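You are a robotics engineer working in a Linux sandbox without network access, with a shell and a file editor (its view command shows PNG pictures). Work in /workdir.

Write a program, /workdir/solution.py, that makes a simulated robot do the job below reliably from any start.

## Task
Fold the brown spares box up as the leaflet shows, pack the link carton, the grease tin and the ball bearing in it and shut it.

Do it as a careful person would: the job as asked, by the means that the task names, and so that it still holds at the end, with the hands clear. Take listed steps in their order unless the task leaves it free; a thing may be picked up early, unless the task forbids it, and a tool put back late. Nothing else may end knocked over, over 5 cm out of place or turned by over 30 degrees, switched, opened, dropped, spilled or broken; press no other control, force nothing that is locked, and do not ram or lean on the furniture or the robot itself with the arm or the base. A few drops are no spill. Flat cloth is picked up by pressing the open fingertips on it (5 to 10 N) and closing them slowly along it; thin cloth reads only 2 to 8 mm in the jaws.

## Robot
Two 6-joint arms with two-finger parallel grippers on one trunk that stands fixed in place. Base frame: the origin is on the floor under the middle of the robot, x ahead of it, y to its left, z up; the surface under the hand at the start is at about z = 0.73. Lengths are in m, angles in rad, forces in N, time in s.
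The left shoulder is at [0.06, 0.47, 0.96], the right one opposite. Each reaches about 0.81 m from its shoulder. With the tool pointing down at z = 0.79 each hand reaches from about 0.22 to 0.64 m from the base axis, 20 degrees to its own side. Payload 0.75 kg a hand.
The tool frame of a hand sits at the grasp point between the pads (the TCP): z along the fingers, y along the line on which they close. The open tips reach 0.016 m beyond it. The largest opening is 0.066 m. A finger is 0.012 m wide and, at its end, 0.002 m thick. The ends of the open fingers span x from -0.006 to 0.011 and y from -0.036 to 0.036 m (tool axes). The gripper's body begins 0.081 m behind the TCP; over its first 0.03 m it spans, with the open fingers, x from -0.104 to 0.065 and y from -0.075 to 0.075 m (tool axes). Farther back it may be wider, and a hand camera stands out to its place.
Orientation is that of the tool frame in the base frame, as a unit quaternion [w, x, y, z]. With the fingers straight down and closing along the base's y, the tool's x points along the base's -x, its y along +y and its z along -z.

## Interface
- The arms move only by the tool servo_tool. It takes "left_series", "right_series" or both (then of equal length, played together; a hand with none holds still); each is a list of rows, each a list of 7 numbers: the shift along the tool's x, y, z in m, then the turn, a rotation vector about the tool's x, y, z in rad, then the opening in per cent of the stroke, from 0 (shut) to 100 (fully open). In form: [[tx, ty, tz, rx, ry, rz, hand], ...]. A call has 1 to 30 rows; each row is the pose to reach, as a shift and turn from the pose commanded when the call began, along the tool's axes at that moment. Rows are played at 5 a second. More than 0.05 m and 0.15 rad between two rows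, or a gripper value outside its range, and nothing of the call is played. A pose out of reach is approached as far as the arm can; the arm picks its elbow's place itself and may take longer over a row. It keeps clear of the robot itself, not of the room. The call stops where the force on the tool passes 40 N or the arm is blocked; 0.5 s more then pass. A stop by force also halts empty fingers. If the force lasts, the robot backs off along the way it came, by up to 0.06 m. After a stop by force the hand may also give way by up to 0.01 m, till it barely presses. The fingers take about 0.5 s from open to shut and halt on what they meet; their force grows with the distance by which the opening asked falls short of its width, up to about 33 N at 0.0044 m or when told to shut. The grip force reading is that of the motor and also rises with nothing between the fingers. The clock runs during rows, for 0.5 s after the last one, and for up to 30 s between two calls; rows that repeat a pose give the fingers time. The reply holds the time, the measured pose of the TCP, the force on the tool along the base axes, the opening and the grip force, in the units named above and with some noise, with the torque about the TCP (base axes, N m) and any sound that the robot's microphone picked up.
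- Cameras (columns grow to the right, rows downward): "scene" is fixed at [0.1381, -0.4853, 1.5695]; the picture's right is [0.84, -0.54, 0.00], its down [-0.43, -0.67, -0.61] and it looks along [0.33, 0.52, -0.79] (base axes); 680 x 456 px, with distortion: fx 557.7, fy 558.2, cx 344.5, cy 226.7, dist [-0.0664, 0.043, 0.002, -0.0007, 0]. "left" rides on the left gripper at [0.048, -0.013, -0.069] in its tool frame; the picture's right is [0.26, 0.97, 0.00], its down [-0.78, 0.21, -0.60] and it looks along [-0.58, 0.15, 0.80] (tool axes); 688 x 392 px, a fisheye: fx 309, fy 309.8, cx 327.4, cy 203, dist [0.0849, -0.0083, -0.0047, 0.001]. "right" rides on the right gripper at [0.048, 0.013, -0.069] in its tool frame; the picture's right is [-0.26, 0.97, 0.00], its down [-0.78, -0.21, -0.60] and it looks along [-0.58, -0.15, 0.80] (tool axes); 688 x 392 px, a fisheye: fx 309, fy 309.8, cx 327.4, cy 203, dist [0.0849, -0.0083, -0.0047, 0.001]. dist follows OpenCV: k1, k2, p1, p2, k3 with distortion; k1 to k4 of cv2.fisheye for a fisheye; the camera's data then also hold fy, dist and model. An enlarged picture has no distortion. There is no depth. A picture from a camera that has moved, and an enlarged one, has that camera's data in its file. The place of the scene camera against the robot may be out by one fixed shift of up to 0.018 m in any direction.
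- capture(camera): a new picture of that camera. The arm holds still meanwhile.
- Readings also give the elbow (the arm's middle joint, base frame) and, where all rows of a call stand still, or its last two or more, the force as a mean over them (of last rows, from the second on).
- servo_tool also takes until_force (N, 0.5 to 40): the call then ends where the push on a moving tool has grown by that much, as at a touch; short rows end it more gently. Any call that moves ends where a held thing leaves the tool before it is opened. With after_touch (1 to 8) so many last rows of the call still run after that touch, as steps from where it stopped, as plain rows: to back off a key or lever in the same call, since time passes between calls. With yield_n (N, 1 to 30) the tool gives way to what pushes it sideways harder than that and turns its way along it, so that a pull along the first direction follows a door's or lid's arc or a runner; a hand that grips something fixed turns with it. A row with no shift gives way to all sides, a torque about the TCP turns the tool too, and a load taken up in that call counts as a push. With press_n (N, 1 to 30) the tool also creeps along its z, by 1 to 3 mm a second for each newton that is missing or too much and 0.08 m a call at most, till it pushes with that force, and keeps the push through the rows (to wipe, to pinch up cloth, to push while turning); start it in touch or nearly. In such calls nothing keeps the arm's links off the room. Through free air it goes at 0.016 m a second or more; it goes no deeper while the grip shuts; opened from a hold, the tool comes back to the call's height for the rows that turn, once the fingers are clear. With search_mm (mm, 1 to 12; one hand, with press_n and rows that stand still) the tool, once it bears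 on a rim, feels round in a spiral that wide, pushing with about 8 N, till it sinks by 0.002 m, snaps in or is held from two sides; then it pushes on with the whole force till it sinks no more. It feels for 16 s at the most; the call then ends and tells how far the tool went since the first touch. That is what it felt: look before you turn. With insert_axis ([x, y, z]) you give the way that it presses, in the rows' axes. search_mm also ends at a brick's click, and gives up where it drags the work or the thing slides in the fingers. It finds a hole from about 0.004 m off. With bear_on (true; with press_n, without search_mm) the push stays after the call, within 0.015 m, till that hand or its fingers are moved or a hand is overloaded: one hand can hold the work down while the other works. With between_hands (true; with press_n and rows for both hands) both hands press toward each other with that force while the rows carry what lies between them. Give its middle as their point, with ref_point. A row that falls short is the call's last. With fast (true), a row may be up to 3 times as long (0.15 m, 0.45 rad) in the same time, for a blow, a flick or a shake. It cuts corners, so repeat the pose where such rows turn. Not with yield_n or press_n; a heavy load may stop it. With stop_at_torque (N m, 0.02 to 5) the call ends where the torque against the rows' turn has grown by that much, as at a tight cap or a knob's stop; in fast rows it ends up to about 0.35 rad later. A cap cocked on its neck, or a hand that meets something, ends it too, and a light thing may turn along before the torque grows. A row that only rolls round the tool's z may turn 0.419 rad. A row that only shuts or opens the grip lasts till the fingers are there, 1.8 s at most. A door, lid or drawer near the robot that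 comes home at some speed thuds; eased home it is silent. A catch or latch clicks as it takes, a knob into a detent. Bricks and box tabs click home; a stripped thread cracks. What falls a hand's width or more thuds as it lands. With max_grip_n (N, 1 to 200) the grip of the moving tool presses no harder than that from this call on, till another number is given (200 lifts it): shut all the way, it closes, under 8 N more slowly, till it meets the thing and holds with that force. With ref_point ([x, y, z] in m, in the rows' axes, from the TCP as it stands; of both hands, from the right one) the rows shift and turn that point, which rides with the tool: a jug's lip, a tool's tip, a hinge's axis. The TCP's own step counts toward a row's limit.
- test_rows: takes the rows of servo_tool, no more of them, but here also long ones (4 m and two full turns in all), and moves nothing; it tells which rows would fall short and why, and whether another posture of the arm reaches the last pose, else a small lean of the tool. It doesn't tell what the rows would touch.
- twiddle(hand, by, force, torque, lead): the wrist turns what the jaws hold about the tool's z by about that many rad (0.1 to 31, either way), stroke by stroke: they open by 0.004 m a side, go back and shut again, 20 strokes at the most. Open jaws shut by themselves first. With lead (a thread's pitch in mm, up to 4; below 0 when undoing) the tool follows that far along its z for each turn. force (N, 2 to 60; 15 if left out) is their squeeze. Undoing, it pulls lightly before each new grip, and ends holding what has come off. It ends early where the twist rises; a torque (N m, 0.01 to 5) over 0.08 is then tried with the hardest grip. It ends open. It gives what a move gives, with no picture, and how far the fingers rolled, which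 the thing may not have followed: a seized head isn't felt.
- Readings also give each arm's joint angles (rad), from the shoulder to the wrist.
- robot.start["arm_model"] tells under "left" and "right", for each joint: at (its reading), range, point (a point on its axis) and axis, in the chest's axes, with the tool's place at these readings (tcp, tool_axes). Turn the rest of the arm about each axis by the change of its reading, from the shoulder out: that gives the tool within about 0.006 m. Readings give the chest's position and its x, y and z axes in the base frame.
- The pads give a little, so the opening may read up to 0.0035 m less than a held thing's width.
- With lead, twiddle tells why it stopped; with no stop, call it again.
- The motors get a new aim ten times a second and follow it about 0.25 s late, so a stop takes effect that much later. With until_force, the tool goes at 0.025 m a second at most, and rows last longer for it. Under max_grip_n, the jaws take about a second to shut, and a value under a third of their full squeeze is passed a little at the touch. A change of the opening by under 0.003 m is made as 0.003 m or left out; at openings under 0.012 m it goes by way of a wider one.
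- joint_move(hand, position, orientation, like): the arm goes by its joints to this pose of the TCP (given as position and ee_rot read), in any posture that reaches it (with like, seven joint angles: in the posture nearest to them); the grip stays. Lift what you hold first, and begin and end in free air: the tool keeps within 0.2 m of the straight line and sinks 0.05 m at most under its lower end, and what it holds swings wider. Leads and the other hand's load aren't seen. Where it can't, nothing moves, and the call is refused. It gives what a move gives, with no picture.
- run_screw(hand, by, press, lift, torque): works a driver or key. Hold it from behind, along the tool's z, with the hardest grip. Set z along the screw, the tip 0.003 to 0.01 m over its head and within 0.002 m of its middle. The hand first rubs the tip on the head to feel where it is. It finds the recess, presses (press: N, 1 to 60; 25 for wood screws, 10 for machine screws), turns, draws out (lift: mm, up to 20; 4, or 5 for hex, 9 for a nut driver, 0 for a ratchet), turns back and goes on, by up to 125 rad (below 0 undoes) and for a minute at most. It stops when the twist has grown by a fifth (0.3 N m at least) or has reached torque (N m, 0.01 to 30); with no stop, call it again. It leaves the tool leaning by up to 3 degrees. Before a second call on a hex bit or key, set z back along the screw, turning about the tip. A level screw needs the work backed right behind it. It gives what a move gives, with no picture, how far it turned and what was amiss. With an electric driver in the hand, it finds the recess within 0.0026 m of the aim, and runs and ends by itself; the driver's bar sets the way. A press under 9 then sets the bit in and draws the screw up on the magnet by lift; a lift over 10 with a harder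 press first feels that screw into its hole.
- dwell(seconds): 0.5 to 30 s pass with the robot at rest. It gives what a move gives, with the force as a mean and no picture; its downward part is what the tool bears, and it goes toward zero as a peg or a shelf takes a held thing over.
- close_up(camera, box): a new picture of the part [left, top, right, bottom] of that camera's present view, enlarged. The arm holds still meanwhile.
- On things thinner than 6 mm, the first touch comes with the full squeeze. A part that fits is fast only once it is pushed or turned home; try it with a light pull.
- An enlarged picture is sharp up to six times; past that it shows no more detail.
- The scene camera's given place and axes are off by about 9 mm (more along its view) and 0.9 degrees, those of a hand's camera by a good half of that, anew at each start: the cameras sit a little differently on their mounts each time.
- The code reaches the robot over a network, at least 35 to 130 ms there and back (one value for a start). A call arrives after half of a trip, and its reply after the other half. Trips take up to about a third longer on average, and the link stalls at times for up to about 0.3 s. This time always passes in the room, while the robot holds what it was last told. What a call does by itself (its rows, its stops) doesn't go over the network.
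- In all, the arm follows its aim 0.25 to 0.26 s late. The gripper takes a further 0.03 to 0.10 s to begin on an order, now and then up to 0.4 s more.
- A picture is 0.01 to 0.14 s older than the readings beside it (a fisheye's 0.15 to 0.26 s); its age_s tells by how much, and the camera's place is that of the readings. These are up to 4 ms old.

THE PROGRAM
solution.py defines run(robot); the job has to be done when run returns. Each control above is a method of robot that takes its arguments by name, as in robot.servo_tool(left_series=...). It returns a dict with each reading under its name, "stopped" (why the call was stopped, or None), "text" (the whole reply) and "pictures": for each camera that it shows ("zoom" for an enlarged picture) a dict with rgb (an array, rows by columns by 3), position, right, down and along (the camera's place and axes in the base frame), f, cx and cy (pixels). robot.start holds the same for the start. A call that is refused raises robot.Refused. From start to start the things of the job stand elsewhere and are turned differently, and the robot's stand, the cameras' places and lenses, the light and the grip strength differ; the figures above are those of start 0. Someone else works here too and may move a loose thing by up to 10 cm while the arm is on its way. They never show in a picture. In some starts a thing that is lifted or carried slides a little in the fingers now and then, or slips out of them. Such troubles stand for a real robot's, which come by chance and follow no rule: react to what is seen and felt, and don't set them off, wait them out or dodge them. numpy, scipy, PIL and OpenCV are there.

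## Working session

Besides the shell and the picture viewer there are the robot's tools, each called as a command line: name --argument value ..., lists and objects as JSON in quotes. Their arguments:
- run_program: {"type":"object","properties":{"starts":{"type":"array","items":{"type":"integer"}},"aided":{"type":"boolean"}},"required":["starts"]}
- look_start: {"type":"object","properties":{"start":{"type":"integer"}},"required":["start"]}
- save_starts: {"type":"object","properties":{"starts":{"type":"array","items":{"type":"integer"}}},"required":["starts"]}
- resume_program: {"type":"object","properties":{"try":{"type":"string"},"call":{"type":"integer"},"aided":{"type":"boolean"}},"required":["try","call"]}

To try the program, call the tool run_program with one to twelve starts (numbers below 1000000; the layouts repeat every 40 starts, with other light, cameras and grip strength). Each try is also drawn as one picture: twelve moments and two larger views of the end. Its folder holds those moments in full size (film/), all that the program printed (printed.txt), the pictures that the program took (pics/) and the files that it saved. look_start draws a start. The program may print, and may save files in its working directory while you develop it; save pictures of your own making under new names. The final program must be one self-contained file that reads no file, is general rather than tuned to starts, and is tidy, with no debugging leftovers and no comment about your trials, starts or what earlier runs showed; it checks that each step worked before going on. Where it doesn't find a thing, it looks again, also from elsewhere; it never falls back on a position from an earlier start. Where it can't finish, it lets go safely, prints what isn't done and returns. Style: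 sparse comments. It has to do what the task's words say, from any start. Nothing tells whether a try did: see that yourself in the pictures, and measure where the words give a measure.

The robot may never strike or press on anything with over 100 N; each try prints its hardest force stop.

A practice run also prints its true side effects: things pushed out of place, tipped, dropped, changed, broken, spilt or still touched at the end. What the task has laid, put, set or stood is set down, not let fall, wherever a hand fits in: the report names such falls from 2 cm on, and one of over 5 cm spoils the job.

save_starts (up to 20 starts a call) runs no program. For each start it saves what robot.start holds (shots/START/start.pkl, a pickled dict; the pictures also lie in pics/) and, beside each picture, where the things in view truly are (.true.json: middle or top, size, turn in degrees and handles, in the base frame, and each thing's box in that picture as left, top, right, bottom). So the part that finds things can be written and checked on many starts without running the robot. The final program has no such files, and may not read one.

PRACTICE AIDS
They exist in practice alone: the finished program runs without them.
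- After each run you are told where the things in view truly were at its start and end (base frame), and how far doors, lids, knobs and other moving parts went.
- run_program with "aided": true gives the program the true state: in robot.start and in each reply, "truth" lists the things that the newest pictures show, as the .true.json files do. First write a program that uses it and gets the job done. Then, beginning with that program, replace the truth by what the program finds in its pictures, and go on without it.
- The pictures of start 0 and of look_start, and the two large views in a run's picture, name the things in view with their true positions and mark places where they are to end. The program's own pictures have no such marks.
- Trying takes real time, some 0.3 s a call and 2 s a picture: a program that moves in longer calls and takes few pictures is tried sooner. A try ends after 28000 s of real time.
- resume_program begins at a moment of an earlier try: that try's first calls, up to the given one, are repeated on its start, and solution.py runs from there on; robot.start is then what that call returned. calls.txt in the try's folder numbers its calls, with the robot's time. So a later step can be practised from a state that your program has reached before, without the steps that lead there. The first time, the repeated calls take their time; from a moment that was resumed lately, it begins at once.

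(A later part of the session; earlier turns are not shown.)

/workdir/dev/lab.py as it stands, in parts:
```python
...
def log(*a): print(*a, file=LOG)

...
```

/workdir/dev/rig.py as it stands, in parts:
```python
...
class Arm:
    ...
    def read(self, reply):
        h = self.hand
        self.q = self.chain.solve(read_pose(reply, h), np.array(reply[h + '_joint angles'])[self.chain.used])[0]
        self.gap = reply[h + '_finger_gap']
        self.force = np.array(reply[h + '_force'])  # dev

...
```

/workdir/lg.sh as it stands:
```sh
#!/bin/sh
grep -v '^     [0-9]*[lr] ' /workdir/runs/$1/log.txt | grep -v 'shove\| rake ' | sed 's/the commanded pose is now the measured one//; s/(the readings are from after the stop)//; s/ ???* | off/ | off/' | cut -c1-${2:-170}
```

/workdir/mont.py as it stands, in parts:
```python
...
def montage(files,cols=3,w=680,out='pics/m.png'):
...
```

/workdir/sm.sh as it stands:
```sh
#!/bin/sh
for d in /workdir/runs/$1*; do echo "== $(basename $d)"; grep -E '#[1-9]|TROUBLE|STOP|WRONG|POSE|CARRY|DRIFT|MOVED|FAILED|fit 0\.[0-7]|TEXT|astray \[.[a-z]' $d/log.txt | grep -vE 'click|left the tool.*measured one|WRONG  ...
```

run_program --starts '[69,76,73]' --aided true

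```text
start 69: the program ran to its end; ended at 1488 s after 716 calls; force stops 0; side effects: none; picture: runs/106_start69/film.png
truly, at the start (base frame, m): brown spares box middle [0.369, 0.122, 0.731], turned -13.0 degrees; link carton middle [0.433, -0.162, 0.739], turned 0.0 degrees; brown spares box inside top [0.369, 0.124, 0.733], turned -13.0 degrees; grease tin middle [0.458, -0.252, 0.739], turned -142.0 degrees; ball bearing middle [0.336, -0.221, 0.739], turned -155.0 degrees; brown spares box left front ear middle [0.241, 0.036, 0.731], turned to -0.0 degrees (shut 90.0, open 0.0); brown spares box left side middle [0.265, 0.145, 0.731], turned to -0.0 degrees (shut 90.0, open 0.0); brown spares box front wall middle [0.345, 0.013, 0.731], turned to -0.0 degrees (shut 90.0, open 0.0); brown spares box wall top middle [0.338, -0.015, 0.731], turned to -0.0 degrees (shut 90.0, open 0.0); brown spares box inner wall middle [0.332, -0.042, 0.731], turned to 0.0 degrees (shut 90.0, open 0.0); brown spares box left back ear middle [0.29, 0.254, 0.731], turned to 0.0 degrees (shut 90.0, open 0.0); brown spares box back wall middle [0.394, 0.231, 0.731], turned to -0.0 degrees (shut 90.0, open 0.0); brown spares box right front ear middle [0.448, -0.011, 0.731], turned to -0.0 degrees (shut 90.0, open 0.0); brown spares box right side middle [0.473, 0.099, 0.731], turned to -0.0 degrees (shut 90.0, open 0.0); wheel fork middle [0.274, -0.437, 0.751], turned -92.0 degrees; wheel fork middle [0.404, -0.439, 0.751], turned -88.0 degrees
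truly, at the end (base frame, m): brown spares box middle [0.402, -0.131, 0.731], turned -2.0 degrees; brown spares box inside top [0.402, -0.129, 0.733], turned -2.0 degrees; wheel fork middle [0.274, -0.511, 0.751], turned -87.0 degrees; wheel fork middle [0.274, -0.437, 0.751], turned -92.0 degrees; wheel fork middle [0.404, -0.508, 0.751], turned -93.0 degrees; polish bottle middle [0.4, 0.668, 0.77], turned -90.0 degrees; wheel fork middle [0.404, -0.439, 0.751], turned -88.0 degrees; compound bar middle [0.405, 0.739, 0.766], turned -98.0 degrees; brown spares box wall top middle [0.399, -0.214, 0.782], turned to 88.5 degrees (shut 90.0, open 0.0); brown spares box front wall middle [0.399, -0.218, 0.757], turned to 89.4 degrees (shut 90.0, open 0.0); brown spares box inner wall middle [0.399, -0.21, 0.757], turned to 90.7 degrees (shut 90.0, open 0.0); brown spares box lid flap middle [0.399, -0.206, 0.76], turned to 86.9 degrees (shut 90.0, open 0.0)
truly, parts that move: brown spares box left front ear turns from 90 (shut) to 0 (open) degrees: -0 at the start, -68.2 to 133.5 on the way, 89.6 at the end; brown spares box left side turns from 90 (shut) to 0 (open) degrees: -0 at the start, -0 to 157.7 on the way, 89.4 at the end; brown spares box front wall turns from 90 (shut) to 0 (open) degrees: -0 at the start, -0.1 to 92.4 on the way, 89.4 at the end; brown spares box wall top turns from 90 (shut) to 0 (open) degrees: -0 at the start, -0 to 105 on the way, 88.5 at the end; brown spares box inner wall turns from 90 (shut) to 0 (open) degrees: 0 at the start, 0 to 110.2 on the way, 90.7 at the end; brown spares box left back ear turns from 90 (shut) to 0 (open) degrees: 0 at the start, -68.2 to 172 on the way, 91 at the end; brown spares box back wall turns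 from 90 (shut) to 0 (open) degrees: -0 at the start, -0.1 to 90.5 on the way, 87.5 at the end; brown spares box right front ear turns from 90 (shut) to 0 (open) degrees: -0 at the start, -72 to 139.8 on the way, 89.6 at the end
done 716 1488

start 76: the program ran to its end; ended at 1704 s after 813 calls; force stops 0; side effects: none; picture: runs/106_start76/film.png
truly, at the start (base frame, m): brown spares box middle [0.42, 0.016, 0.731], turned 22.0 degrees; link carton middle [0.519, -0.215, 0.739], turned -89.0 degrees; brown spares box inside top [0.42, 0.018, 0.733], turned 22.0 degrees; grease tin middle [0.533, -0.308, 0.739], turned -151.0 degrees; ball bearing middle [0.417, -0.232, 0.739], turned -21.0 degrees; brown spares box left back ear middle [0.28, 0.08, 0.731], turned to 0.0 degrees (shut 90.0, open 0.0); brown spares box left side middle [0.321, -0.024, 0.731], turned to 0.0 degrees (shut 90.0, open 0.0); brown spares box back wall middle [0.378, 0.12, 0.731], turned to -0.0 degrees (shut 90.0, open 0.0); brown spares box left lid wing middle [0.248, 0.186, 0.731], turned to 0.0 degrees (shut 90.0, open 0.0); brown spares box left front ear middle [0.364, -0.128, 0.731], turned to -0.0 degrees (shut 90.0, open 0.0); brown spares box lid middle [0.339, 0.219, 0.731], turned to 0.0 degrees (shut 90.0, open 0.0); brown spares box inner wall middle [0.483, -0.14, 0.731], turned to -0.0 degrees (shut 90.0, open 0.0); brown spares box wall top middle [0.473, -0.114, 0.731], turned to -0.0 degrees (shut 90.0, open 0.0); brown spares box front wall middle [0.462, -0.087, 0.731], turned to -0.0 degrees (shut 90.0, open 0.0); brown spares box right back ear middle [0.477, 0.159, 0.731], turned to 0.0 degrees (shut 90.0, open 0.0); wheel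 fork middle [0.274, -0.487, 0.751], turned -92.0 degrees
truly, at the end (base frame, m): brown spares box middle [0.409, -0.132, 0.731], turned 0.0 degrees; brown spares box inside top [0.409, -0.13, 0.733], turned 0.0 degrees; wheel fork middle [0.274, -0.487, 0.751], turned -92.0 degrees; wheel fork middle [0.274, -0.561, 0.751], turned -87.0 degrees; polish bottle middle [0.4, 0.618, 0.77], turned -90.0 degrees; wheel fork middle [0.404, -0.489, 0.751], turned -88.0 degrees; felt wheel middle [0.322, 0.654, 0.739], turned 90.0 degrees; wheel fork middle [0.404, -0.558, 0.751], turned -93.0 degrees; compound bar middle [0.405, 0.689, 0.766], turned -98.0 degrees; felt wheel middle [0.322, 0.737, 0.739], turned 90.0 degrees; compound bar middle [0.405, 0.757, 0.766], turned -84.0 degrees; brown spares box wall top middle [0.408, -0.215, 0.782], turned to 83.0 degrees (shut 90.0, open 0.0); compound bar middle [0.405, 0.825, 0.766], turned -87.0 degrees; brown spares box front wall middle [0.408, -0.219, 0.757], turned to 89.5 degrees (shut 90.0, open 0.0); brown spares box inner wall middle [0.408, -0.212, 0.758], turned to 96.1 degrees (shut 90.0, open 0.0); brown spares box lid flap middle [0.408, -0.207, 0.759], turned to 87.1 degrees (shut 90.0, open 0.0)
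truly, parts that move: brown spares box left back ear turns from 90 (shut) to 0 (open) degrees: 0 at the start, -63.9 to 172 on the way, 91.3 at the end; brown spares box left side turns from 90 (shut) to 0 (open) degrees: 0 at the start, 0 to 156.4 on the way, 89.6 at the end; brown spares box back wall turns from 90 (shut) to 0 (open) degrees: -0 at the start, -1.1 to 90.6 on the way, 88.4 at the end; brown spares box left lid wing turns from 90 (shut) to 0 (open) degrees: 0 at the start, 0 to 172 on the way, 95.5 at the end; brown spares box left front ear turns from 90 (shut) to 0 (open) degrees: -0 at the start, -63.9 to 140.3 on the way, 89.6 at the end; brown spares box lid turns from 90 (shut) to 0 (open) degrees: 0 at the start, -1.1 to 92.7 on the way, 92.7 at the end; brown spares box inner wall turns from 90 (shut) to 0 (open) degrees: -0 at the start, -0 to 117.3 on the way, 96.1 at the end; brown spares box wall top turns from 90 (shut) to 0 (open) degrees: -0 at the start, -0 to 92.1 on the way, 83 at the end
done 813 1704

start 73: the program ran to its end; ended at 1538 s after 755 calls; force stops 1, the hardest at 50 N; side effects: none; picture: runs/106_start73/film.png
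truly, at the start (base frame, m): brown spares box middle [0.409, 0.002, 0.731], turned 20.0 degrees; link carton middle [0.621, -0.299, 0.739], turned -25.0 degrees; brown spares box inside top [0.409, 0.004, 0.733], turned 20.0 degrees; grease tin middle [0.455, -0.3, 0.739], turned 28.0 degrees; ball bearing middle [0.293, -0.247, 0.739], turned -70.0 degrees; brown spares box left side middle [0.309, -0.034, 0.731], turned to 0.0 degrees (shut 90.0, open 0.0); brown spares box left back ear middle [0.271, 0.07, 0.731], turned to 0.0 degrees (shut 90.0, open 0.0); brown spares box back wall middle [0.371, 0.107, 0.731], turned to -0.0 degrees (shut 90.0, open 0.0); wheel fork middle [0.404, -0.539, 0.751], turned -88.0 degrees; brown spares box left front ear middle [0.348, -0.14, 0.731], turned to -0.0 degrees (shut 90.0, open 0.0); brown spares box front wall middle [0.448, -0.103, 0.731], turned to -0.0 degrees (shut 90.0, open 0.0); brown spares box right side middle [0.51, 0.039, 0.731], turned to -0.0 degrees (shut 90.0, open 0.0); brown spares box wall top middle [0.458, -0.129, 0.731], turned to -0.0 degrees (shut 90.0, open 0.0); brown spares box right back ear middle [0.471, 0.144, 0.731], turned to 0.0 degrees (shut 90.0, open 0.0); wheel fork middle [0.274, -0.537, 0.751], turned -92.0 degrees; brown spares box inner wall middle [0.467, -0.155, 0.731], turned to -0.0 degrees (shut 90.0, open 0.0)
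truly, at the end (base frame, m): brown spares box middle [0.408, -0.128, 0.731], turned 1.0 degrees; brown spares box inside top [0.408, -0.126, 0.733], turned 1.0 degrees; wheel fork middle [0.274, -0.537, 0.751], turned -92.0 degrees; wheel fork middle [0.274, -0.611, 0.751], turned -87.0 degrees; polish bottle middle [0.4, 0.568, 0.77], turned -90.0 degrees; felt wheel middle [0.322, 0.604, 0.739], turned 90.0 degrees; wheel fork middle [0.404, -0.539, 0.751], turned -88.0 degrees; compound bar middle [0.405, 0.639, 0.766], turned -98.0 degrees; wheel fork middle [0.404, -0.609, 0.751], turned -93.0 degrees; felt wheel middle [0.322, 0.687, 0.739], turned 90.0 degrees; compound bar middle [0.405, 0.707, 0.766], turned -84.0 degrees; compound bar middle [0.405, 0.775, 0.766], turned -87.0 degrees; brown spares box wall top middle [0.409, -0.211, 0.782], turned to 87.0 degrees (shut 90.0, open 0.0); brown spares box left front ear middle [0.357, -0.212, 0.756], turned to 89.6 degrees (shut 90.0, open 0.0); brown spares box front wall middle [0.409, -0.215, 0.757], turned to 89.4 degrees (shut 90.0, open 0.0); brown spares box inner wall middle [0.409, -0.208, 0.757], turned to 92.1 degrees (shut 90.0, open 0.0)
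truly, parts that move: brown spares box left side turns from 90 (shut) to 0 (open) degrees: 0 at the start, 0 to 157.2 on the way, 90 at the end; brown spares box left back ear turns from 90 (shut) to 0 (open) degrees: 0 at the start, -66.5 to 172 on the way, 90.2 at the end; brown spares box back wall turns from 90 (shut) to 0 (open) degrees: -0 at the start, -0.6 to 90.5 on the way, 87.5 at the end; brown spares box left front ear turns from 90 (shut) to 0 (open) degrees: -0 at the start, -66.6 to 137 on the way, 89.6 at the end; brown spares box front wall turns from 90 (shut) to 0 (open) degrees: -0 at the start, -0.1 to 92.2 on the way, 89.4 at the end; brown spares box right side turns from 90 (shut) to 0 (open) degrees: -0 at the start, -0 to 158.5 on the way, 89.6 at the end; brown spares box wall top turns from 90 (shut) to 0 (open) degrees: -0 at the start, -0 to 106.4 on the way, 87 at the end; brown spares box right back ear turns from 90 (shut) to 0 (open) degrees: 0 at the start, -70.6 to 172 on the way, 90 at the end
done 755 1538
```

```bash
cd /workdir; ./sm.sh 106 200; ./lg.sh 106_start76 200 | sed -n '/checkpoint fold_front/,/checkpoint crease_ears/p'
```

```text
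== 106_start69
[286 601s]    WRONG fear+:77/72 bend:4/12 | fear+=72
[396 818s]    WRONG fear-:74/90 fear+:71/90 bend:147/179 | inner=88 top=91
[429 897s]    WRONG lid:-5/0 | 
[674 1404s]    POSE [-3.3 -1.3] -0.9 | flap=64
[683 1428s]    WRONG lid:58/63 | lid=63 top=88
[704 1467s]    WRONG flap:105/88 wing-:109/95 | back=88
[704 1467s] shut the lid #1
[716 1488s]    WRONG flap:110/87 wing-:107/95 | flap=87 lid=93
== 106_start73
[85 162s] slide the box to its place #1
  TEXT 548 stopped in row 3 (left hand): the force on the tool passed its limit at 50 N ; 
  STOP left before [0.3386, 0.1567, 0.7541] [4.2, -3.3, 15.7] after [0.3275, 0.1567, 0.7601] [-2.6, 2.3, 0.4] [0.77, 0.716, 0.0, 1.585, 0.216, 1.138, -0.997] [[0.003, 0.011, 0.001, -0.002, 0.003, 0.00
  STOP right before [0.2768, -0.5197, 1.0016] [-1.1, 0.2, 0.7] after [0.2768, -0.5197, 1.0016] [0.3, -0.5, -0.7] [-0.211, -0.45, 0.0, 2.204, -0.017, 1.365, -0.157] [[0]]
[548 1099s] TROUBLE Trouble('stopped in row 3 (left hand): the force on the tool passed its limit at 50 N ; ')
[561 1118s] prise up the wing- #1
[744 1517s]    WRONG flap:65/88 wing-:108/95 POSE [ 0.9 -3.5] -0.5 | back=88 bear+=90
[744 1517s] shut the lid #1
[755 1538s]    WRONG flap:110/86 wing-:108/95 | flap=86 lid=94
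== 106_start76
[80 154s] slide the box to its place #1
[600 1236s] prise up the wing- #1
[680 1421s] slide the box to its place #1
[801 1682s]    WRONG flap:109/88 wing-:108/96 | 
[801 1682s] shut the lid #1
[813 1704s]    WRONG flap:109/87 wing-:108/96 | 
[288 626s] === checkpoint fold_front
[288 626s] crease the inner wall #0
[288 626s] prise up the bend #0
[288 626s] slide the box to its place #0
[302 655s]     fit 0.97
[302 655s]   look (0.415 0.165 2) WRONG bend:6/12 |  | off 6 -12 1.0
[319 696s]     fit 0.96
[319 696s]   look (0.413 0.166 3) WRONG bend:12/20 | fear-=69 inner=18 top=2 | off -1 1 1.5
[319 696s] slide the box to its place #0
[343 745s]     fit 0.98
[343 745s]   look (0.418 0.094 2) WRONG bend:11/20 | fear-=66 | off 13 1 3.1
[353 768s]   peek top tip [ -36.1 -111.8   35.4] F [ -6.1 -15.6  13.7] gap 27 | fear-=70 inner=41 top=92 | off 0 -0 0.5
[362 786s]     fit 0.97
[362 786s]   look (0.419 0.095 2) | inner=21 top=48 | off 0 -0 0.5
[362 786s] raise the front wall #0
[373 811s]   peek lift tip [-10.4 -97.   81.8] F [-1.7 -9.3 -2.8] gap 2 | fear+=85 fear-=85 front=72 inner=6 side+=79 side-=79 top=21 | off 1 -2 0.0
[384 831s]     fit 0.99
[384 831s]   look (0.418 0.095 2) | fear+=71 fear-=73 front=34 inner=15 top=36 | off 1 -2 -0.0
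[384 831s] roll the inner wall in #0
[395 853s]   peek (87, 163) tip [-26.6 -49.4  69.3] F [-2.4 -9.   3.5] gap 56 | fear+=100 fear-=100 front=90 inner=22 top=47 | off 2 -1 0.5
  TEXT 398 stopped in row 5 (right hand): the held thing left the tool; 
[400 860s]   peek (89, 215) tip [-26.8 -52.   29.6] F [-2.8 -7.7 -0.9] gap 38 | fear+=90 fear-=90 front=88 inner=66 side+=87 side-=87 top=67 | off 2 -1 0.2
  TEXT 401 stopped in row 4 (right hand): the held thing left the tool; 
  TEXT 403 stopped in row 3 (right hand): the held thing left the tool; 
[406 866s]   peek (90, 270) tip [-24.6 -72.5  24.1] F [ -5.6 -14.1   2.3] gap 15 | front=90 inner=92 side+=88 side-=88 top=76 | off 1 -1 0.6
[416 881s]   peek out tip [-48.3 -52.3  88.2] F [ 0.2  1.9 -1.5] gap 25 | inner=103 | off 1 -0 0.3
  TEXT 424 heard: click, click
[447 926s]     fit 0.97
[447 926s]   look (0.419 0.096 1) | inner=92 top=87 | off 1 -1 0.2
[447 926s] === checkpoint crease_ears
```

```bash
cd /workdir; cat mont.py; grep -n capture runs/105_start76/calls.txt | awk '{printf "%s ", $0; print ""}' | sed -n '1,200p' | cut -c1-60 | tail -42; ls runs/105_start76/pics | grep png | tail -40 | tr '\n' ' '
```

```text
import sys,cv2,numpy as np,glob
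def montage(files,cols=3,w=680,out='pics/m.png'):
    ims=[]
    for f in files:
        i=cv2.imread(f) if isinstance(f,str) else f
        i=cv2.resize(i,(w,int(i.shape[0]*w/i.shape[1])),interpolation=cv2.INTER_AREA)
        if isinstance(f,str): cv2.putText(i,f.split('/')[-1][:-4],(4,16),0,0.5,(0,255,255),1)
        ims.append(i)
    rows=[]
    for r in range(0,len(ims),cols):
        row=ims[r:r+cols]; h=max(i.shape[0] for i in row)
        row=[np.pad(i,((0,h-i.shape[0]),(0,0),(0,0))) for i in row]
        row+= [np.zeros((h,w,3),np.uint8)]*(cols-len(row))
        rows.append(np.hstack(row))
    cv2.imwrite(out,np.vstack(rows))
if __name__=='__main__':
    run=sorted(glob.glob(f'runs/*{sys.argv[1]}_start*'))[-1] if sys.argv[1]!='-' else sorted(glob.glob('runs/*'))[-1]
    fs=sorted(f for f in glob.glob(run+'/pics/*.png') if not f.split('/')[-1].startswith('000'))
    sel=sys.argv[2] if len(sys.argv)>2 else ':'
    cols=int(sys.argv[3]) if len(sys.argv)>3 else 3
    w=int(sys.argv[4]) if len(sys.argv)>4 else 600
    if len(sys.argv)>5: fs=[f for f in fs if sys.argv[5] in f.split('/')[-1]]
    fs=eval(f'fs[{sel}]') if ':' in sel else [fs[int(i)] for i in sel.split(',')]
    montage(fs,cols,w)
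73:73 148.6 s capture 
74:74 148.7 s capture 
95:95 195.4 s capture 
96:96 195.6 s capture 
110:110 234.9 s capture 
111:111 235.1 s capture 
125:125 273.5 s capture 
126:126 273.6 s capture 
140:140 313.4 s capture 
141:141 313.5 s capture 
152:152 339.3 s capture 
153:153 339.4 s capture 
170:170 387.0 s capture 
171:171 387.2 s capture 
188:188 435.4 s capture 
189:189 435.5 s capture 
209:209 486.6 s capture 
210:210 486.7 s capture 
221:221 512.6 s capture 
222:222 512.8 s capture 
242:242 563.4 s capture 
243:243 563.6 s capture 
259:259 603.9 s capture 
260:260 604.0 s capture 
272:272 632.2 s capture 
273:273 632.3 s capture 
288:288 673.1 s capture 
289:289 673.2 s capture 
311:311 722.5 s capture 
312:312 722.7 s capture 
327:327 762.7 s capture 
328:328 762.8 s capture 
345:345 805.0 s capture 
346:346 805.2 s capture 
400:400 896.1 s capture 
401:401 896.2 s capture 
456:456 1003.9 s capture 
457:457 1004.0 s capture 
509:509 1107.2 s capture 
510:510 1107.3 s capture 
564:564 1210.8 s capture 
565:565 1211.0 s capture 
120_left.png 121_right.png 138_left.png 139_right.png 156_left.png 157_right.png 173_left.png 174_right.png 186_left.png 187_right.png 207_left.png 208_right.png 227_left.png 228_right.png 250_left.png 251_right.png 263_left.png 264_right.png 285_left.png 286_right.png 304_left.png 305_right.png 318_left.png 319_right.png 335_left.png 336_right.png 359_left.png 360_right.png 376_left.png 377_right.png 395_left.png 396_right.png 452_left.png 453_right.png 510_left.png 511_right.png 565_left.png 566_right.png 622_left.png 623_right.png 
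```

```bash
cd /workdir; python3 -c "
from mont import montage
import cv2
P='runs/105_start76/pics/'
fs=[P+n+'.png' for n in '359_left 360_right 376_left 377_right 395_left 396_right 452_left 453_right 622_left 623_right'.split()]
montage(fs,2,688)"; sed -n '346,402p' runs/105_start76/calls.txt | cut -c1-140
```

```text
346 805.2 s capture
347 808.7 s servo_tool
348 815.4 s servo_tool
349 816.2 s servo_tool
350 817.5 s servo_tool
351 819.3 s servo_tool
352 824.0 s servo_tool
353 826.6 s servo_tool
354 827.7 s servo_tool
355 828.9 s servo_tool
356 830.2 s servo_tool
357 831.6 s servo_tool
358 833.7 s servo_tool
359 835.4 s servo_tool
360 836.8 s servo_tool
361 838.5 s servo_tool
362 839.4 s servo_tool
363 840.4 s servo_tool
364 841.6 s servo_tool
365 843.8 s servo_tool
366 845.4 s servo_tool
367 847.3 s servo_tool
368 849.2 s servo_tool
369 850.8 s servo_tool
370 852.5 s servo_tool
371 853.9 s servo_tool
372 855.2 s servo_tool
373 856.1 s servo_tool
374 857.0 s joint_move
375 858.8 s servo_tool
376 859.6 s servo_tool
377 860.4 s servo_tool
378 861.7 s servo_tool
379 863.1 s servo_tool
380 864.8 s servo_tool
381 866.4 s servo_tool
382 867.2 s servo_tool
383 868.0 s servo_tool
384 869.1 s servo_tool
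385 870.3 s servo_tool
386 871.7 s servo_tool
387 873.4 s servo_tool
388 874.8 s servo_tool
389 875.6 s servo_tool
390 876.5 s servo_tool
391 877.7 s servo_tool
392 879.5 s servo_tool
393 881.6 s servo_tool
394 887.1 s servo_tool
395 888.9 s servo_tool
396 890.0 s servo_tool
397 891.4 s servo_tool
398 892.2 s joint_move
399 896.0 s servo_tool
400 896.1 s capture
401 896.2 s capture
402 899.7 s servo_tool
```

View /workdir/pics/m.png

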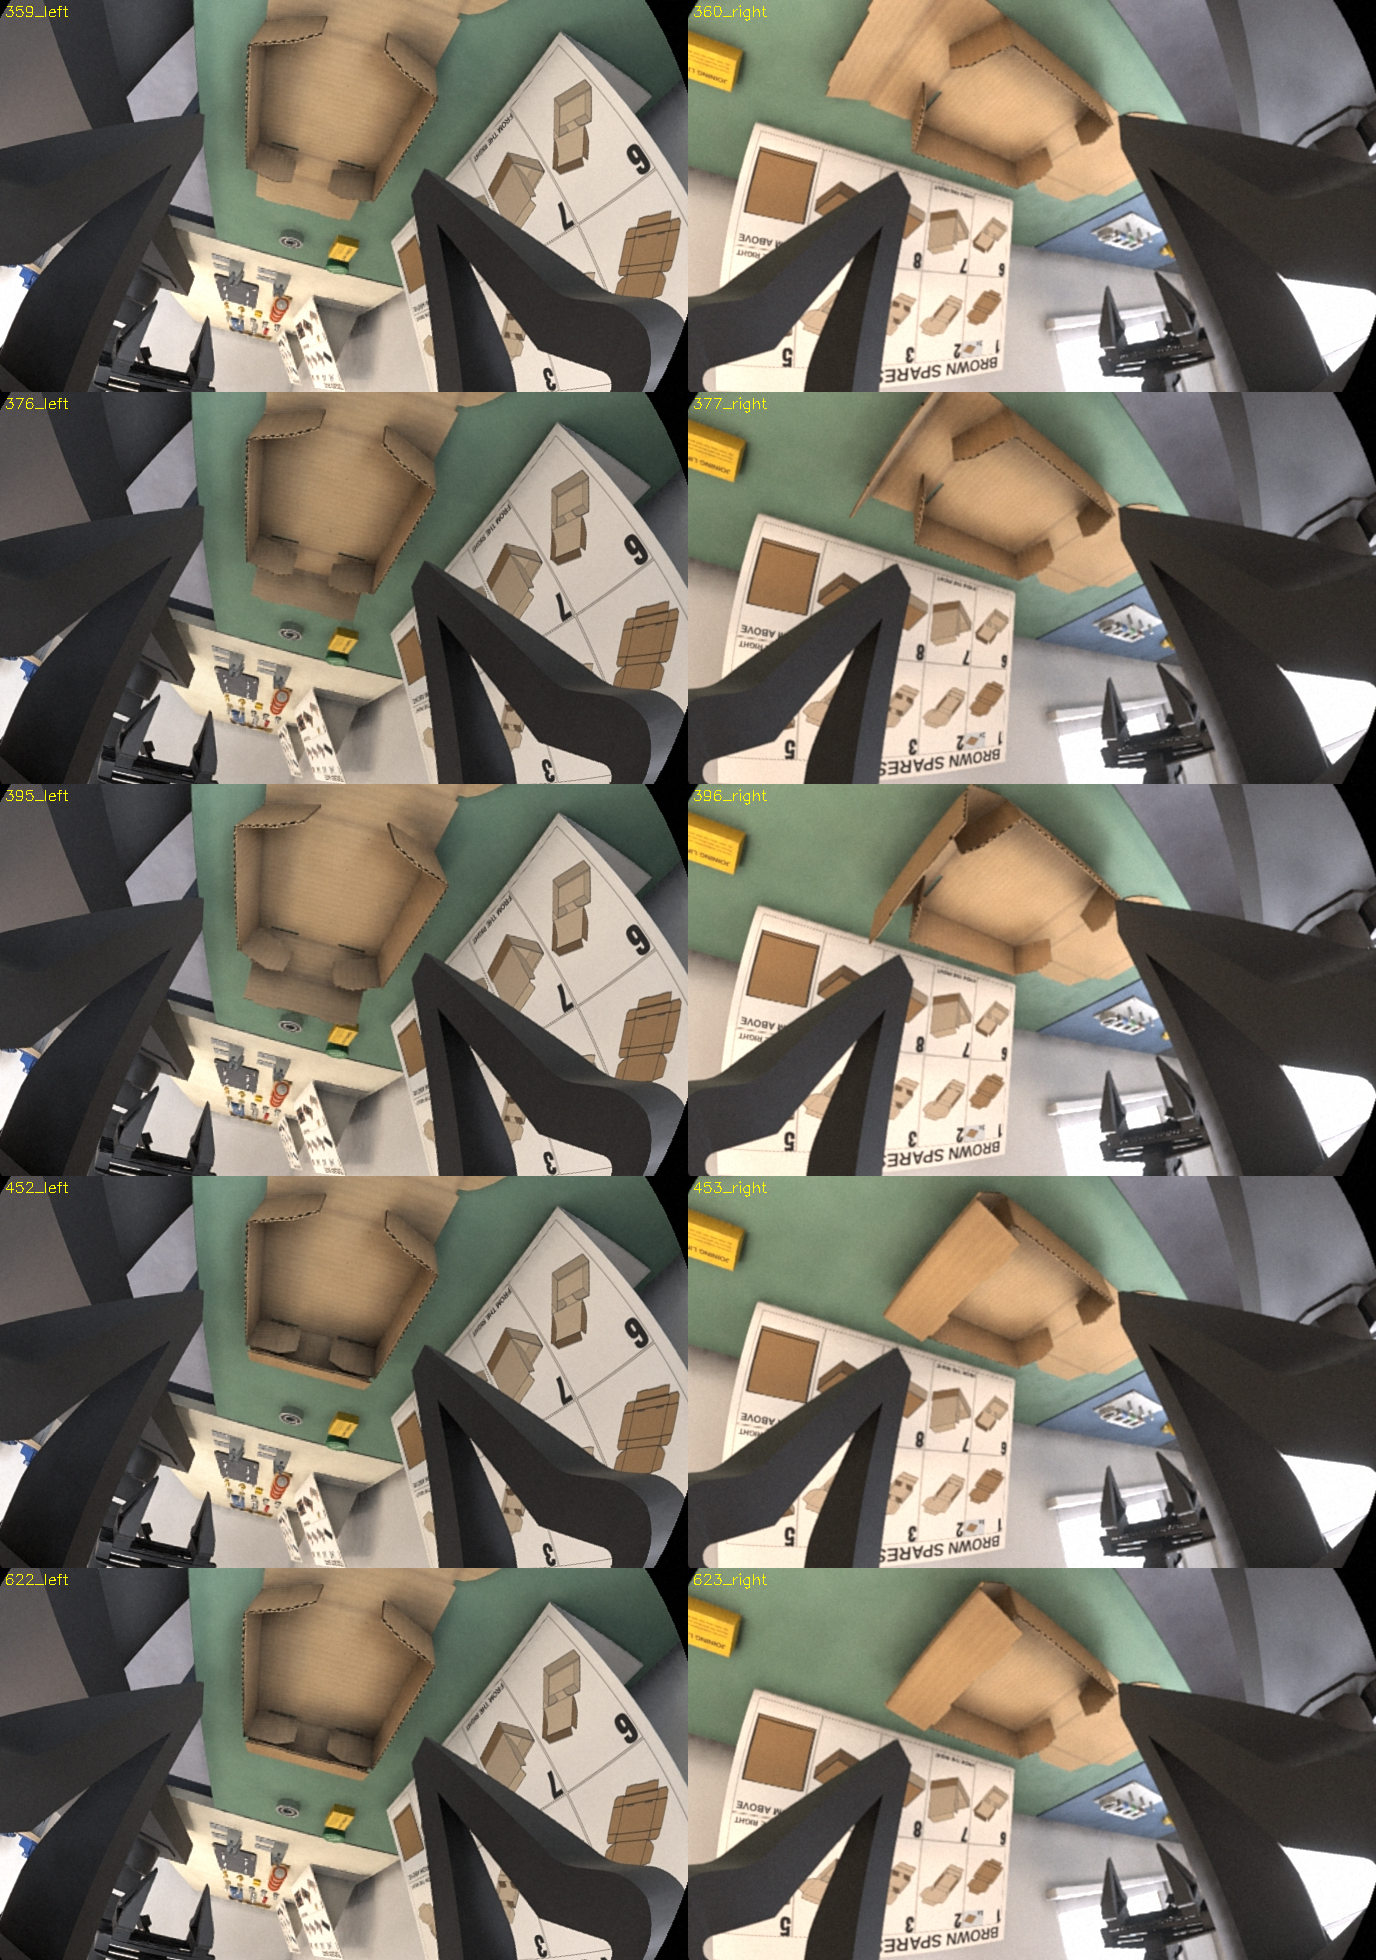

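```bash
cd /workdir; cat > cr.py <<'E'
import re,glob,sys
for d in sorted(glob.glob('runs/*')):
    n=int(d.split('/')[1][:3])
    if n<int(sys.argv[1]): continue
    try: L=open(d+'/log.txt').read().split('\n')
    except: continue
    A={};out=[];on=False
    for l in L:
        for k,v in re.findall(r' (top|inner|front)=(-?\d+)',l): A[k]=v
        if 'crease the inner' in l: on=True
        if 'checkpoint crease_ears' in l: out.append(f"end {A.get('top')}/{A.get('inner')}"); on=False
        if not on: continue
        m=re.search(r'peek (top|\(90, 270\)|out) tip \[(.*?)\] F \[(.*?)\]',l)
        if m: out.append(f"{m[1][:3]} {A.get('top')}/{A.get('inner')}"+(f" tip {' '.join(m[2].split())} F {' '.join(m[3].split())}" if m[1]=='top' else ''))
        if 'click' in l: out.append('C'*l.count('click'))
    if out: print(d[5:],' | '.join(out))
E
python3 cr.py 84
```

```text
084_start33 top 85/48 tip -33.8 -113.3 36.5 F -6.1 -18.5 16.1 | (90 70/103 | out 74/105 | CC
085_start2 top 104/26 tip -35.7 -111.6 34.8 F -6.7 -15.5 13.5 | (90 82/82 | CC | out 80/99 | end 94/86
091_start43 top 102/27 tip -36.4 -110.8 35.7 F -8.4 -18.2 15.3 | (90 73/97 | CC | out 78/101 | end 91/88
091_start44 top 104/27 tip -34.9 -112.4 35.4 F -7.6 -16.3 15. | (90 80/86 | CC | out 80/100 | end 91/89
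091_start45 top 105/26 tip -35.6 -113.8 35.8 F -7.1 -18.4 15.1 | (90 61/102 | CC | out 79/102 | end 91/88
091_start46 top 102/25 tip -35.6 -111.7 36.2 F -6.6 -18.8 15. | (90 76/90 | CC | out 79/100 | end 87/92
091_start48 top 110/20 tip -36.4 -112.6 34.3 F -9. -19.2 13.9 | (90 88/76 | CC | out 81/98 | end 92/87
091_start50 top 105/26 tip -35.2 -113.2 34.5 F -7.1 -17. 14.4 | (90 74/95 | CC | out 80/100 | end 90/90
099_start45 top 105/26 tip -34.6 -112.8 35.9 F -6.9 -19.5 15.7 | (90 90/70 | CC | out 80/99 | end 92/87
100_start51 top 105/25 tip -35. -112. 34.6 F -6.6 -17.9 14. | (90 87/74 | CC | out 80/99 | end 91/88
100_start52 top 107/23 tip -37.5 -111.7 34.7 F -8. -18.7 14.4 | (90 97/61 | CC | out 80/99 | end 95/84
100_start53 top 102/29 tip -36.7 -111.1 35.6 F -5.8 -16. 14.6 | (90 70/104 | CC | out 78/101 | end 90/90
100_start55 top 109/23 tip -36. -111.4 34.6 F -6.8 -17.2 14.2 | (90 98/61 | CC | out 80/99 | end 95/84
100_start58 top 101/29 tip -35.1 -112.8 35.7 F -9.6 -20.6 17.6 | (90 73/97 | out 77/102 | CC | end 85/94
100_start59 top 105/24 tip -36.3 -111.5 34.4 F -7.5 -18.3 14.3 | (90 88/74 | CC | out 81/98 | end 91/88
100_start61 top 104/26 tip -39.1 -112.5 35.8 F -7.2 -15.8 13. | (90 87/75 | out 80/99 | CC | end 91/88
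100_start62 top 112/19 tip -36. -113. 35.1 F -7.4 -17.7 15.1 | (90 83/81 | CC | out 81/98 | end 92/87
103_start56 top 104/27 tip -34.9 -113.6 34.8 F -8.3 -20.5 16. | (90 87/74 | CC | out 81/98 | end 91/88
103_start57 top 105/26 tip -34.4 -112.6 35.6 F -7.4 -17.8 13.9 | (90 90/73 | CC | out 81/98 | end 90/89
106_start69 top 105/25 tip -34.8 -112.6 36.9 F -6.9 -19.2 16. | (90 82/81 | CC | out 80/99 | end 91/88
106_start73 top 106/24 tip -33.3 -112.3 35.4 F -7.7 -18.5 14.6 | (90 79/87 | CC | out 79/100 | end 93/86
106_start76 top 92/41 tip -36.1 -111.8 35.4 F -6.1 -15.6 13.7 | (90 76/92 | out 76/103 | CC | end 87/92
```

```bash
cd /workdir; cat > cr2.py <<'E'
import re,glob,sys
for d in sorted(glob.glob('runs/*')):
    n=int(d.split('/')[1][:3])
    if n<int(sys.argv[1]): continue
    try: L=open(d+'/log.txt').read().split('\n')
    except: continue
    A={};out=[];on=False;nxt=False
    for l in L:
        B=dict(A)
        for k,v in re.findall(r' (top|inner|front)=(-?\d+)',l): A[k]=v
        if 'prise up the bend' in l: out.append('PRY')
        m=re.search(r'WRONG.*bend:(\S+)',l)
        if m and 'look' in l and not A.get('front'): out.append(m[1])
        if 'crease the inner' in l: on=True; out.append('crease')
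        if 'raise the front' in l: on=False
        if on and 'peek top' in l: out.append(f"before {B.get('top')}/{B.get('inner')} max {A.get('top')}/{A.get('inner')}"); nxt=True
        elif nxt and 'look' in l: out.append(f"rest {A.get('top')}/{A.get('inner')}"); nxt=False
    if out: print(d[5:],' '.join(out))
E
python3 cr2.py 77; for s in 66 67 68 69 70 71 72 73 74 75 76 77; do awk -v s=$s '/capture/{n++} END{}' runs/105_start$s/calls.txt; done; sed -n '1,210p' dev/sight.py
```

```text
077_start7 PRY 12/16 10/16 11/16 11/16 11/16 10/16 11/16 12/16 crease before None/16 max 97/39 rest 50/20
078_start1 PRY 12/17 11/17 11/17 11/17 11/17 crease before None/17 max 90/45 rest 46/22
078_start14 PRY 12/18 13/18 12/18 12/18 12/18 12/18 12/18 crease before 3/15 max 97/38 rest 49/19
078_start2 PRY crease before None/19 max 28/113 rest 14/58
078_start20 PRY 12/17 11/17 11/16 12/16 12/16 crease before None/17 max 90/45 rest 46/22
078_start26 PRY 13/18 12/18 12/18 11/18 11/18 crease before None/17 max 92/44 rest 46/22
078_start33 PRY 16/21 14/21 14/21 14/21 13/21 12/21 crease before None/21 max 27/114 rest 13/59
078_start38 PRY 15/19 15/19 14/19 14/19 crease before None/19 max 30/110 rest 14/57
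078_start9 PRY 10/15 8/15 8/15 crease PRY 9/15 11/17 9/17 before 2/14 max 99/33 rest 50/18
084_start33 crease before None/None max 85/48 rest 43/25
085_start2 PRY 7/12 8/12 crease before None/11 max 104/26 rest 53/14
091_start43 PRY 8/13 8/12 crease before None/12 max 102/27 rest 52/14
091_start44 PRY 8/13 8/13 8/13 7/13 8/13 crease before None/12 max 104/27 rest 53/15
091_start45 PRY 8/13 8/13 8/13 8/13 7/13 8/13 8/13 7/13 crease before None/12 max 105/26 rest 54/15
091_start46 PRY 6/12 6/12 6/12 6/12 7/12 crease before None/11 max 102/25 rest 52/13
091_start48 PRY 7/12 crease before 2/10 max 110/20 rest 57/13
091_start50 PRY 7/13 7/13 8/13 8/13 7/13 7/13 7/13 6/13 7/13 crease before None/12 max 105/26 rest 54/14
095_start43 6/12 6/12
097_start43 6/12 6/12
099_start45 PRY 8/13 8/13 8/13 7/13 8/13 7/13 crease before None/12 max 105/26 rest 54/15
100_start51 PRY 8/13 6/13 6/13 6/13 6/13 6/13 crease before None/12 max 105/25 rest 54/14
100_start52 PRY 6/12 5/12 6/12 6/12 6/12 crease before None/10 max 107/23 rest 55/13
100_start53 PRY 9/13 8/13 7/13 8/13 7/13 7/13 8/13 crease before None/13 max 102/29 rest 52/16
100_start55 PRY 7/12 7/12 7/12 7/12 5/12 4/12 4/12 5/12 6/12 crease before None/10 max 109/23 rest 56/13
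100_start58 PRY 8/12 8/12 crease before None/11 max 101/29 rest 52/14
100_start59 PRY crease before None/11 max 105/24 rest 53/14
100_start61 PRY 6/11 5/11 4/11 5/11 4/11 5/11 crease PRY 5/11 PRY 6/11 6/11 before None/10 max 104/26 rest 54/13
100_start62 PRY 7/12 8/12 6/12 7/12 7/12 crease before 4/8 max 112/19 rest 57/10
103_start56 PRY 7/12 crease before None/11 max 104/27 rest 54/14
103_start57 PRY 5/12 5/12 6/12 5/12 3/12 2/12 4/12 5/12 6/12 crease before 2/10 max 105/26 rest 54/13
106_start69 PRY 6/12 5/12 4/12 4/12 5/12 crease before None/10 max 105/25 rest 54/14
106_start73 PRY 8/13 8/13 6/13 7/13 7/13 7/13 7/13 crease before 4/9 max 106/24 rest 55/12
106_start76 PRY 7/12 6/12 5/12 6/12 5/12 4/12 crease PRY 6/12 12/20 11/20 before 2/18 max 92/41 rest 48/21
RANGES = {'side-': (-3, 150), 'side+': (-3, 150), 'bear-': (-70, 140), 'bear+': (-70, 140), 'fear-': (-70, 140), 'fear+': (-70, 140),
          'front': (0, 96), 'bend': (-3, 186), 'back': (0, 93), 'lid': (-3, 99), 'wing-': (-3, 150), 'wing+': (-3, 150), 'flap': (-3, 120)}
LINKED = {'side-': ('bear-', 'fear-'), 'side+': ('bear+', 'fear+'), 'front': ('bend',), 'back': ('lid',)}


def hinges(angles):
    """Shares the inner wall's bend between its two creases, which lie too close together to be told apart."""
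    top = np.interp(angles['bend'], (-20, 20, 50, 68, 110, 180, 200), (-3, 3, 36, 48, 55, 90, 100))
    return {**angles, 'top': top, 'inner': angles['bend'] - top}


def contour_samples(spacing=10.0):
    """Points on the cut edges and creases (panel, place, outward normal, whether cut), and a map of the panels."""
    out, chart = [], np.full((300, 560), 255, np.uint8)
    for j, (parent, at, axis, outline, cut) in enumerate(PANELS.values()):
        V = np.array(outline, float)
        cv2.fillPoly(chart, [np.round((V + (150, 205))[:, ::-1] * 8).astype(np.int32)], j, shift=3)
        for i, (a, b) in enumerate(zip(V, np.roll(V, -1, 0))):
            if i in cut or (parent and np.abs((np.array([a, b]) - at) @ [axis[1], -axis[0]]).max() < 0.1):
                n = unit([b[1] - a[1], a[0] - b[0]])
                n *= np.sign(n @ (a - V.mean(0)))
                m = max(1, round(np.linalg.norm(b - a) / spacing))
                out += [(j, [*(a + (b - a) * (k + 0.5) / m) / 1000, CARD / 2000, 1], [*n, 0, 0], i in cut) for k in range(m)]
    return [np.array(column) for column in zip(*out)] + [chart]


OWNER, SPOT, OUTWARD, CUT, CHART = contour_samples()


def normed(v):
    return v / np.maximum(np.linalg.norm(v, axis=-1, keepdims=True), 1e-9)


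def placed_panels(box, angles):
    return box @ np.stack(np.broadcast_arrays(*panel_frames(hinges(angles)).values()), -3).reshape(-1, len(PANELS), 4, 4)


def first_hit(F, eye, P):
    """How far behind each point (m) the ray through it first meets a panel."""
    F, d = F.astype(np.float32), (P - eye).astype(np.float32)
    e = ((eye.astype(np.float32) - F[..., None, :3, 3]) @ F[..., :3, :3] * 1000 + np.float32([150.5, 205.5, -CARD / 2])).swapaxes(-1, -2)
    local = F[..., :3, :3].swapaxes(-1, -2) @ d.swapaxes(-1, -2)[:, None]
    t = -e[:, :, 2] / (local[:, :, 2] + 1e-9)
    x, y = (np.clip(e[:, :, k] + t * local[:, :, k], 0, CHART.shape[k] - 1).astype(np.int32) for k in (0, 1))
    t[(CHART[x, y] != np.arange(len(PANELS))[:, None]) | (t < 0)] = np.inf
    return (t.min(1) / 1000 - 1) * np.linalg.norm(d, axis=-1)


class Sight:
    """A picture, prepared for judging how well a shape of the box fits it."""

    def __init__(self, cam):
        self.cam, self.eye = cam, cam.T[:3, 3]
        im = cv2.GaussianBlur(cam.rgb.astype(np.float32), (0, 0), 0.8) + 3
        warmth = np.log(im[..., 0] / im[..., 2])
        card, _ = card_mask(cam)
        warmth -= np.median(warmth[card]) if card.any() else 0.55
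        card = np.clip(warmth / 0.3 + 1.3, 0, 1) * np.clip(3.5 - warmth / 0.2, 0, 1) * np.clip((im[..., 0] / im[..., 1] - 0.92) / 0.1, 0, 1)
        light = np.log(im.mean(2) + 10)
        gx, gy = np.gradient(light, axis=1), np.gradient(light, axis=0)
        self.steps = cv2.GaussianBlur(np.dstack([gx * gx, gx * gy, gy * gy]), (0, 0), 1.1)
        rows, cols = np.indices(light.shape)
        self.shown = (in_picture(cam, np.dstack([cols, rows])) & ~cam.hidden).astype(np.float32)
        self.card = {}
        for blur in (0.5, 3, 8):
            part, whole = (cv2.GaussianBlur(image, (0, 0), blur) for image in (card * self.shown, self.shown))
            self.card[blur] = part / (whole + 1e-4)

    def contours(self, F):
        """The edge points, the way out of their panels, and what lies beyond: 1 the room, 2 card, 0 out of sight."""
        own = F[:, OWNER]
        P, N, Z = (own @ SPOT[..., None])[..., :3, 0], (own @ OUTWARD[..., None])[..., :3, 0], own[..., :3, 2]
        out = normed(np.cross(P - self.eye, np.cross(N, Z)))
        out *= np.where((out * N).sum(-1, keepdims=True) < 0, -1, 1)
        here, beyond = np.split(first_hit(F, self.eye, np.concatenate([P, P + out * 0.004], 1)), 2, 1)
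        kind = (here > -0.002) * np.where(np.isinf(beyond), 1, 2 * (beyond > 0.008))
        rim = (kind == 1) | ~CUT | (((P - self.eye) * N).sum(-1) > 0)
        return P + out * (np.abs((out * Z).sum(-1)) * rim * CARD / 2000)[..., None], out, kind

    def pixels(self, P, out):
        uv = self.cam.project(P)
        return uv, normed(self.cam.project(P + out * 0.001) - uv)

    def step(self, uv, n):
        J = sample(self.steps, uv)
        return np.sqrt(np.maximum(J[..., 0] * n[..., 0] ** 2 + 2 * J[..., 1] * n[..., 0] * n[..., 1] + J[..., 2] * n[..., 1] ** 2, 0))

    def evidence(self, P, out, kind, blur=0.5):
        """For each edge point, how strongly the picture bears it out."""
        uv, n = self.pixels(P, out)
        inside, outside = (sample(self.card[blur], uv + n * k * (blur + 1.2)) for k in (-1, 1))
        fit = inside - outside
        if blur < 1:
            step = self.step(uv, n)
            fit = np.where(kind == 1, fit, inside * outside * step**2 / (step**2 + 0.03**2))
        return (fit - 0.3) * sample(self.shown, uv) * ((kind == 1) | (kind > 0) & (blur < 1))

    def find_edges(self, P, out, kind, reach):
        """Where the picture shows the edge near each point, with its direction and a weight."""
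        uv, n = self.pixels(P, out)
        steps = np.arange(-reach - 1, reach + 1.1, 0.5)
        line = uv[:, None] + steps[:, None] * n[:, None]
        card = sample(self.card[0.5], line)
        step = self.step(line, n[:, None]) * card
        at, size = steepest(np.where(kind[:, None] == 1, card, -(np.cumsum(step, 1) - step / 2) * 2), steps)
        weight = np.clip(size / 0.15 - 0.4, 0, 1) * np.where(kind == 1, 1, 0.5 * (kind == 2)) * sample(self.shown, line).min(1)
        return uv + n * at[:, None], n, weight


def support(sights, box, angles):
    F = placed_panels(box, angles)
    return sum(s.evidence(*s.contours(F)) for s in sights)


def share(sights, box, angles, slack=(0,)):
    """The share of the visible edges that the pictures bear out, at one of these distances from their places."""
    F, fits = placed_panels(box, angles), []
    for s in sights:
        P, out, kind = s.contours(F)
        fit = s.evidence(P + out * np.reshape(slack, (-1, 1, 1)), out, kind)
        fits += list(fit.max(0)[fit[0] != 0])
    return np.sum(np.array(fits) > 0.1) / max(len(fits), 60)


def shift_box(sights, box, angles, reach, turn, blur):
    """The best place of the box in this shape, on a grid round box."""
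    shifts = np.linspace(-reach, reach, 2 * int(reach * 700 / blur) + 1)
    x, y = (g.ravel() for g in np.meshgrid(shifts, shifts))
    moves = np.column_stack([x, y, 0 * x])[:, None]
    best = (-np.inf, box)
    for yaw in np.linspace(-turn, turn, 2 * int(turn * 2.4 / blur) + 1):
        turned, score = box @ planar(0, 0, yaw, 0), 0
        for s in sights:
            P, out, kind = (v[0] for v in s.contours(placed_panels(turned, angles)))
            score = score + (s.evidence(P[kind == 1] + moves, out[kind == 1], kind[kind == 1], blur)).sum(1)
        if np.max(score) > best[0]:
            best = (np.max(score), frame(p=moves[np.argmax(score), 0]) @ turned)
    return best[1]


def scan_hinges(sights, box, angles, guesses, names, thorough):
    """Tries each hinge through its range, linked ones together. An angle far from all guesses needs more evidence."""
    def scan(*groups):
        grids = np.meshgrid(*[values for _, values in groups])
        trial = {name: grid.ravel() for (linked, _), grid in zip(groups, grids) for name in linked}
        doubt = sum(np.min([np.minimum(np.abs(a - g[name]) / 5, 5) for g in guesses], 0) for name, a in trial.items())
        parts = [{name: a[i:i + 100] for name, a in trial.items()} for i in range(0, len(doubt), 100)]
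        best = np.argmax(np.concatenate([support(sights, box, {**angles, **part}).sum(1) for part in parts]) - doubt)
        angles.update({name: a[best] for name, a in trial.items()})

    angles = dict(angles)
    for name in names:
        children = [n for n in LINKED.get(name, ()) if n in names]
        if children and thorough:
            scan(([name], np.arange(*RANGES[name], 3)), (children, np.arange(*RANGES[children[0]], 5)))
        scan(([name], np.r_[np.arange(*RANGES[name], 3), angles[name], [g[name] for g in guesses]]))
        if len(children) == 1 and angles[name] > 5:
            scan(*[([n], angles[n] + np.arange(-15, 16, 3)) for n in (name, *children)])
    return angles


def refine_box(sights, box, angles, reaches, names=()):
    """Least squares on the edges: the box's place, its angles and a little slack for each camera."""
    prior = np.r_[0.02, 0.02, 0.1, np.full(len(names), 0.12), np.tile([0.001] * 3 + [0.005] * 3, len(sights))]

    def unpack(x):
        return box @ planar(x[0], x[1], np.degrees(x[2]), 0), {**angles, **{n: angles[n] + np.degrees(a) for n, a in zip(names, x[3:])}}

    def residual(x):
        F = placed_panels(*unpack(x))[0]
        out = []
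        for s, slack, (k, local, seen, n, weight) in zip(sights, x[3 + len(names):].reshape(-1, 6), found):
            uv = s.cam.pixels((inv(s.cam.T @ nudge(slack)) @ F[OWNER[k]] @ local)[:, :3, 0])
            out.append(((seen - uv) * n).sum(1) * weight)
        return np.concatenate(out)

    x = np.zeros(len(prior))
    for reach in reaches:
        F, found = placed_panels(*unpack(x)), []
        for s, slack in zip(sights, x[3 + len(names):].reshape(-1, 6)):
            P, out, kind = (v[0] for v in s.contours(F))
            seen, n, weight = s.find_edges(apply(s.cam.T @ inv(nudge(slack)) @ inv(s.cam.T), P), out, kind, reach)
            k = weight > 0.1
            found.append((k, np.linalg.solve(F[0, OWNER[k]], np.insert(P[k], 3, 1, 1)[..., None]), seen[k], n[k], weight[k]))
        x, _ = gauss_newton(residual, x, prior, max(1.0, reach / 3), 2)
    return unpack(x)


def fit_box(cams, box, guesses, names):
    """The box's place and the named angles in these pictures, and the share of its visible edges that they bear out."""
    def coarse(B, angles, wide):
        B = shift_box(sights, B, angles, 0.14, 40, 8) if wide else B
        B, _ = refine_box(sights, shift_box(sights, B, angles, 0.03, 6, 3), angles, (5, 3))
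        return support(sights, B, angles).sum(), B, angles

    def fine(B, angles, thorough):
        for full in (thorough, False):
            B, angles = refine_box(sights, B, scan_hinges(sights, B, angles, guesses, names, full), (3, 2), names)
        return support(sights, B, angles).sum(), B, hinges(angles), share(sights, B, angles, (0, -0.0015, -0.003, 0.0015))

    def best(results):
        return max(results, key=lambda r: r[0])

    sights = [Sight(cam) for cam in cams]
    found = fine(*best(coarse(box, g, False) for g in guesses)[1:], False)
    if found[3] < 0.8:
        found = best([found, fine(*best(coarse(box, g, True) for g in guesses)[1:], False)])
    if found[3] < 0.8 or (len(names) > 7 and share(sights, *found[1:3]) < 0.93):
        found = best([found, fine(*found[1:3], True), fine(box, guesses[0], True)])
    return found[1:]
```

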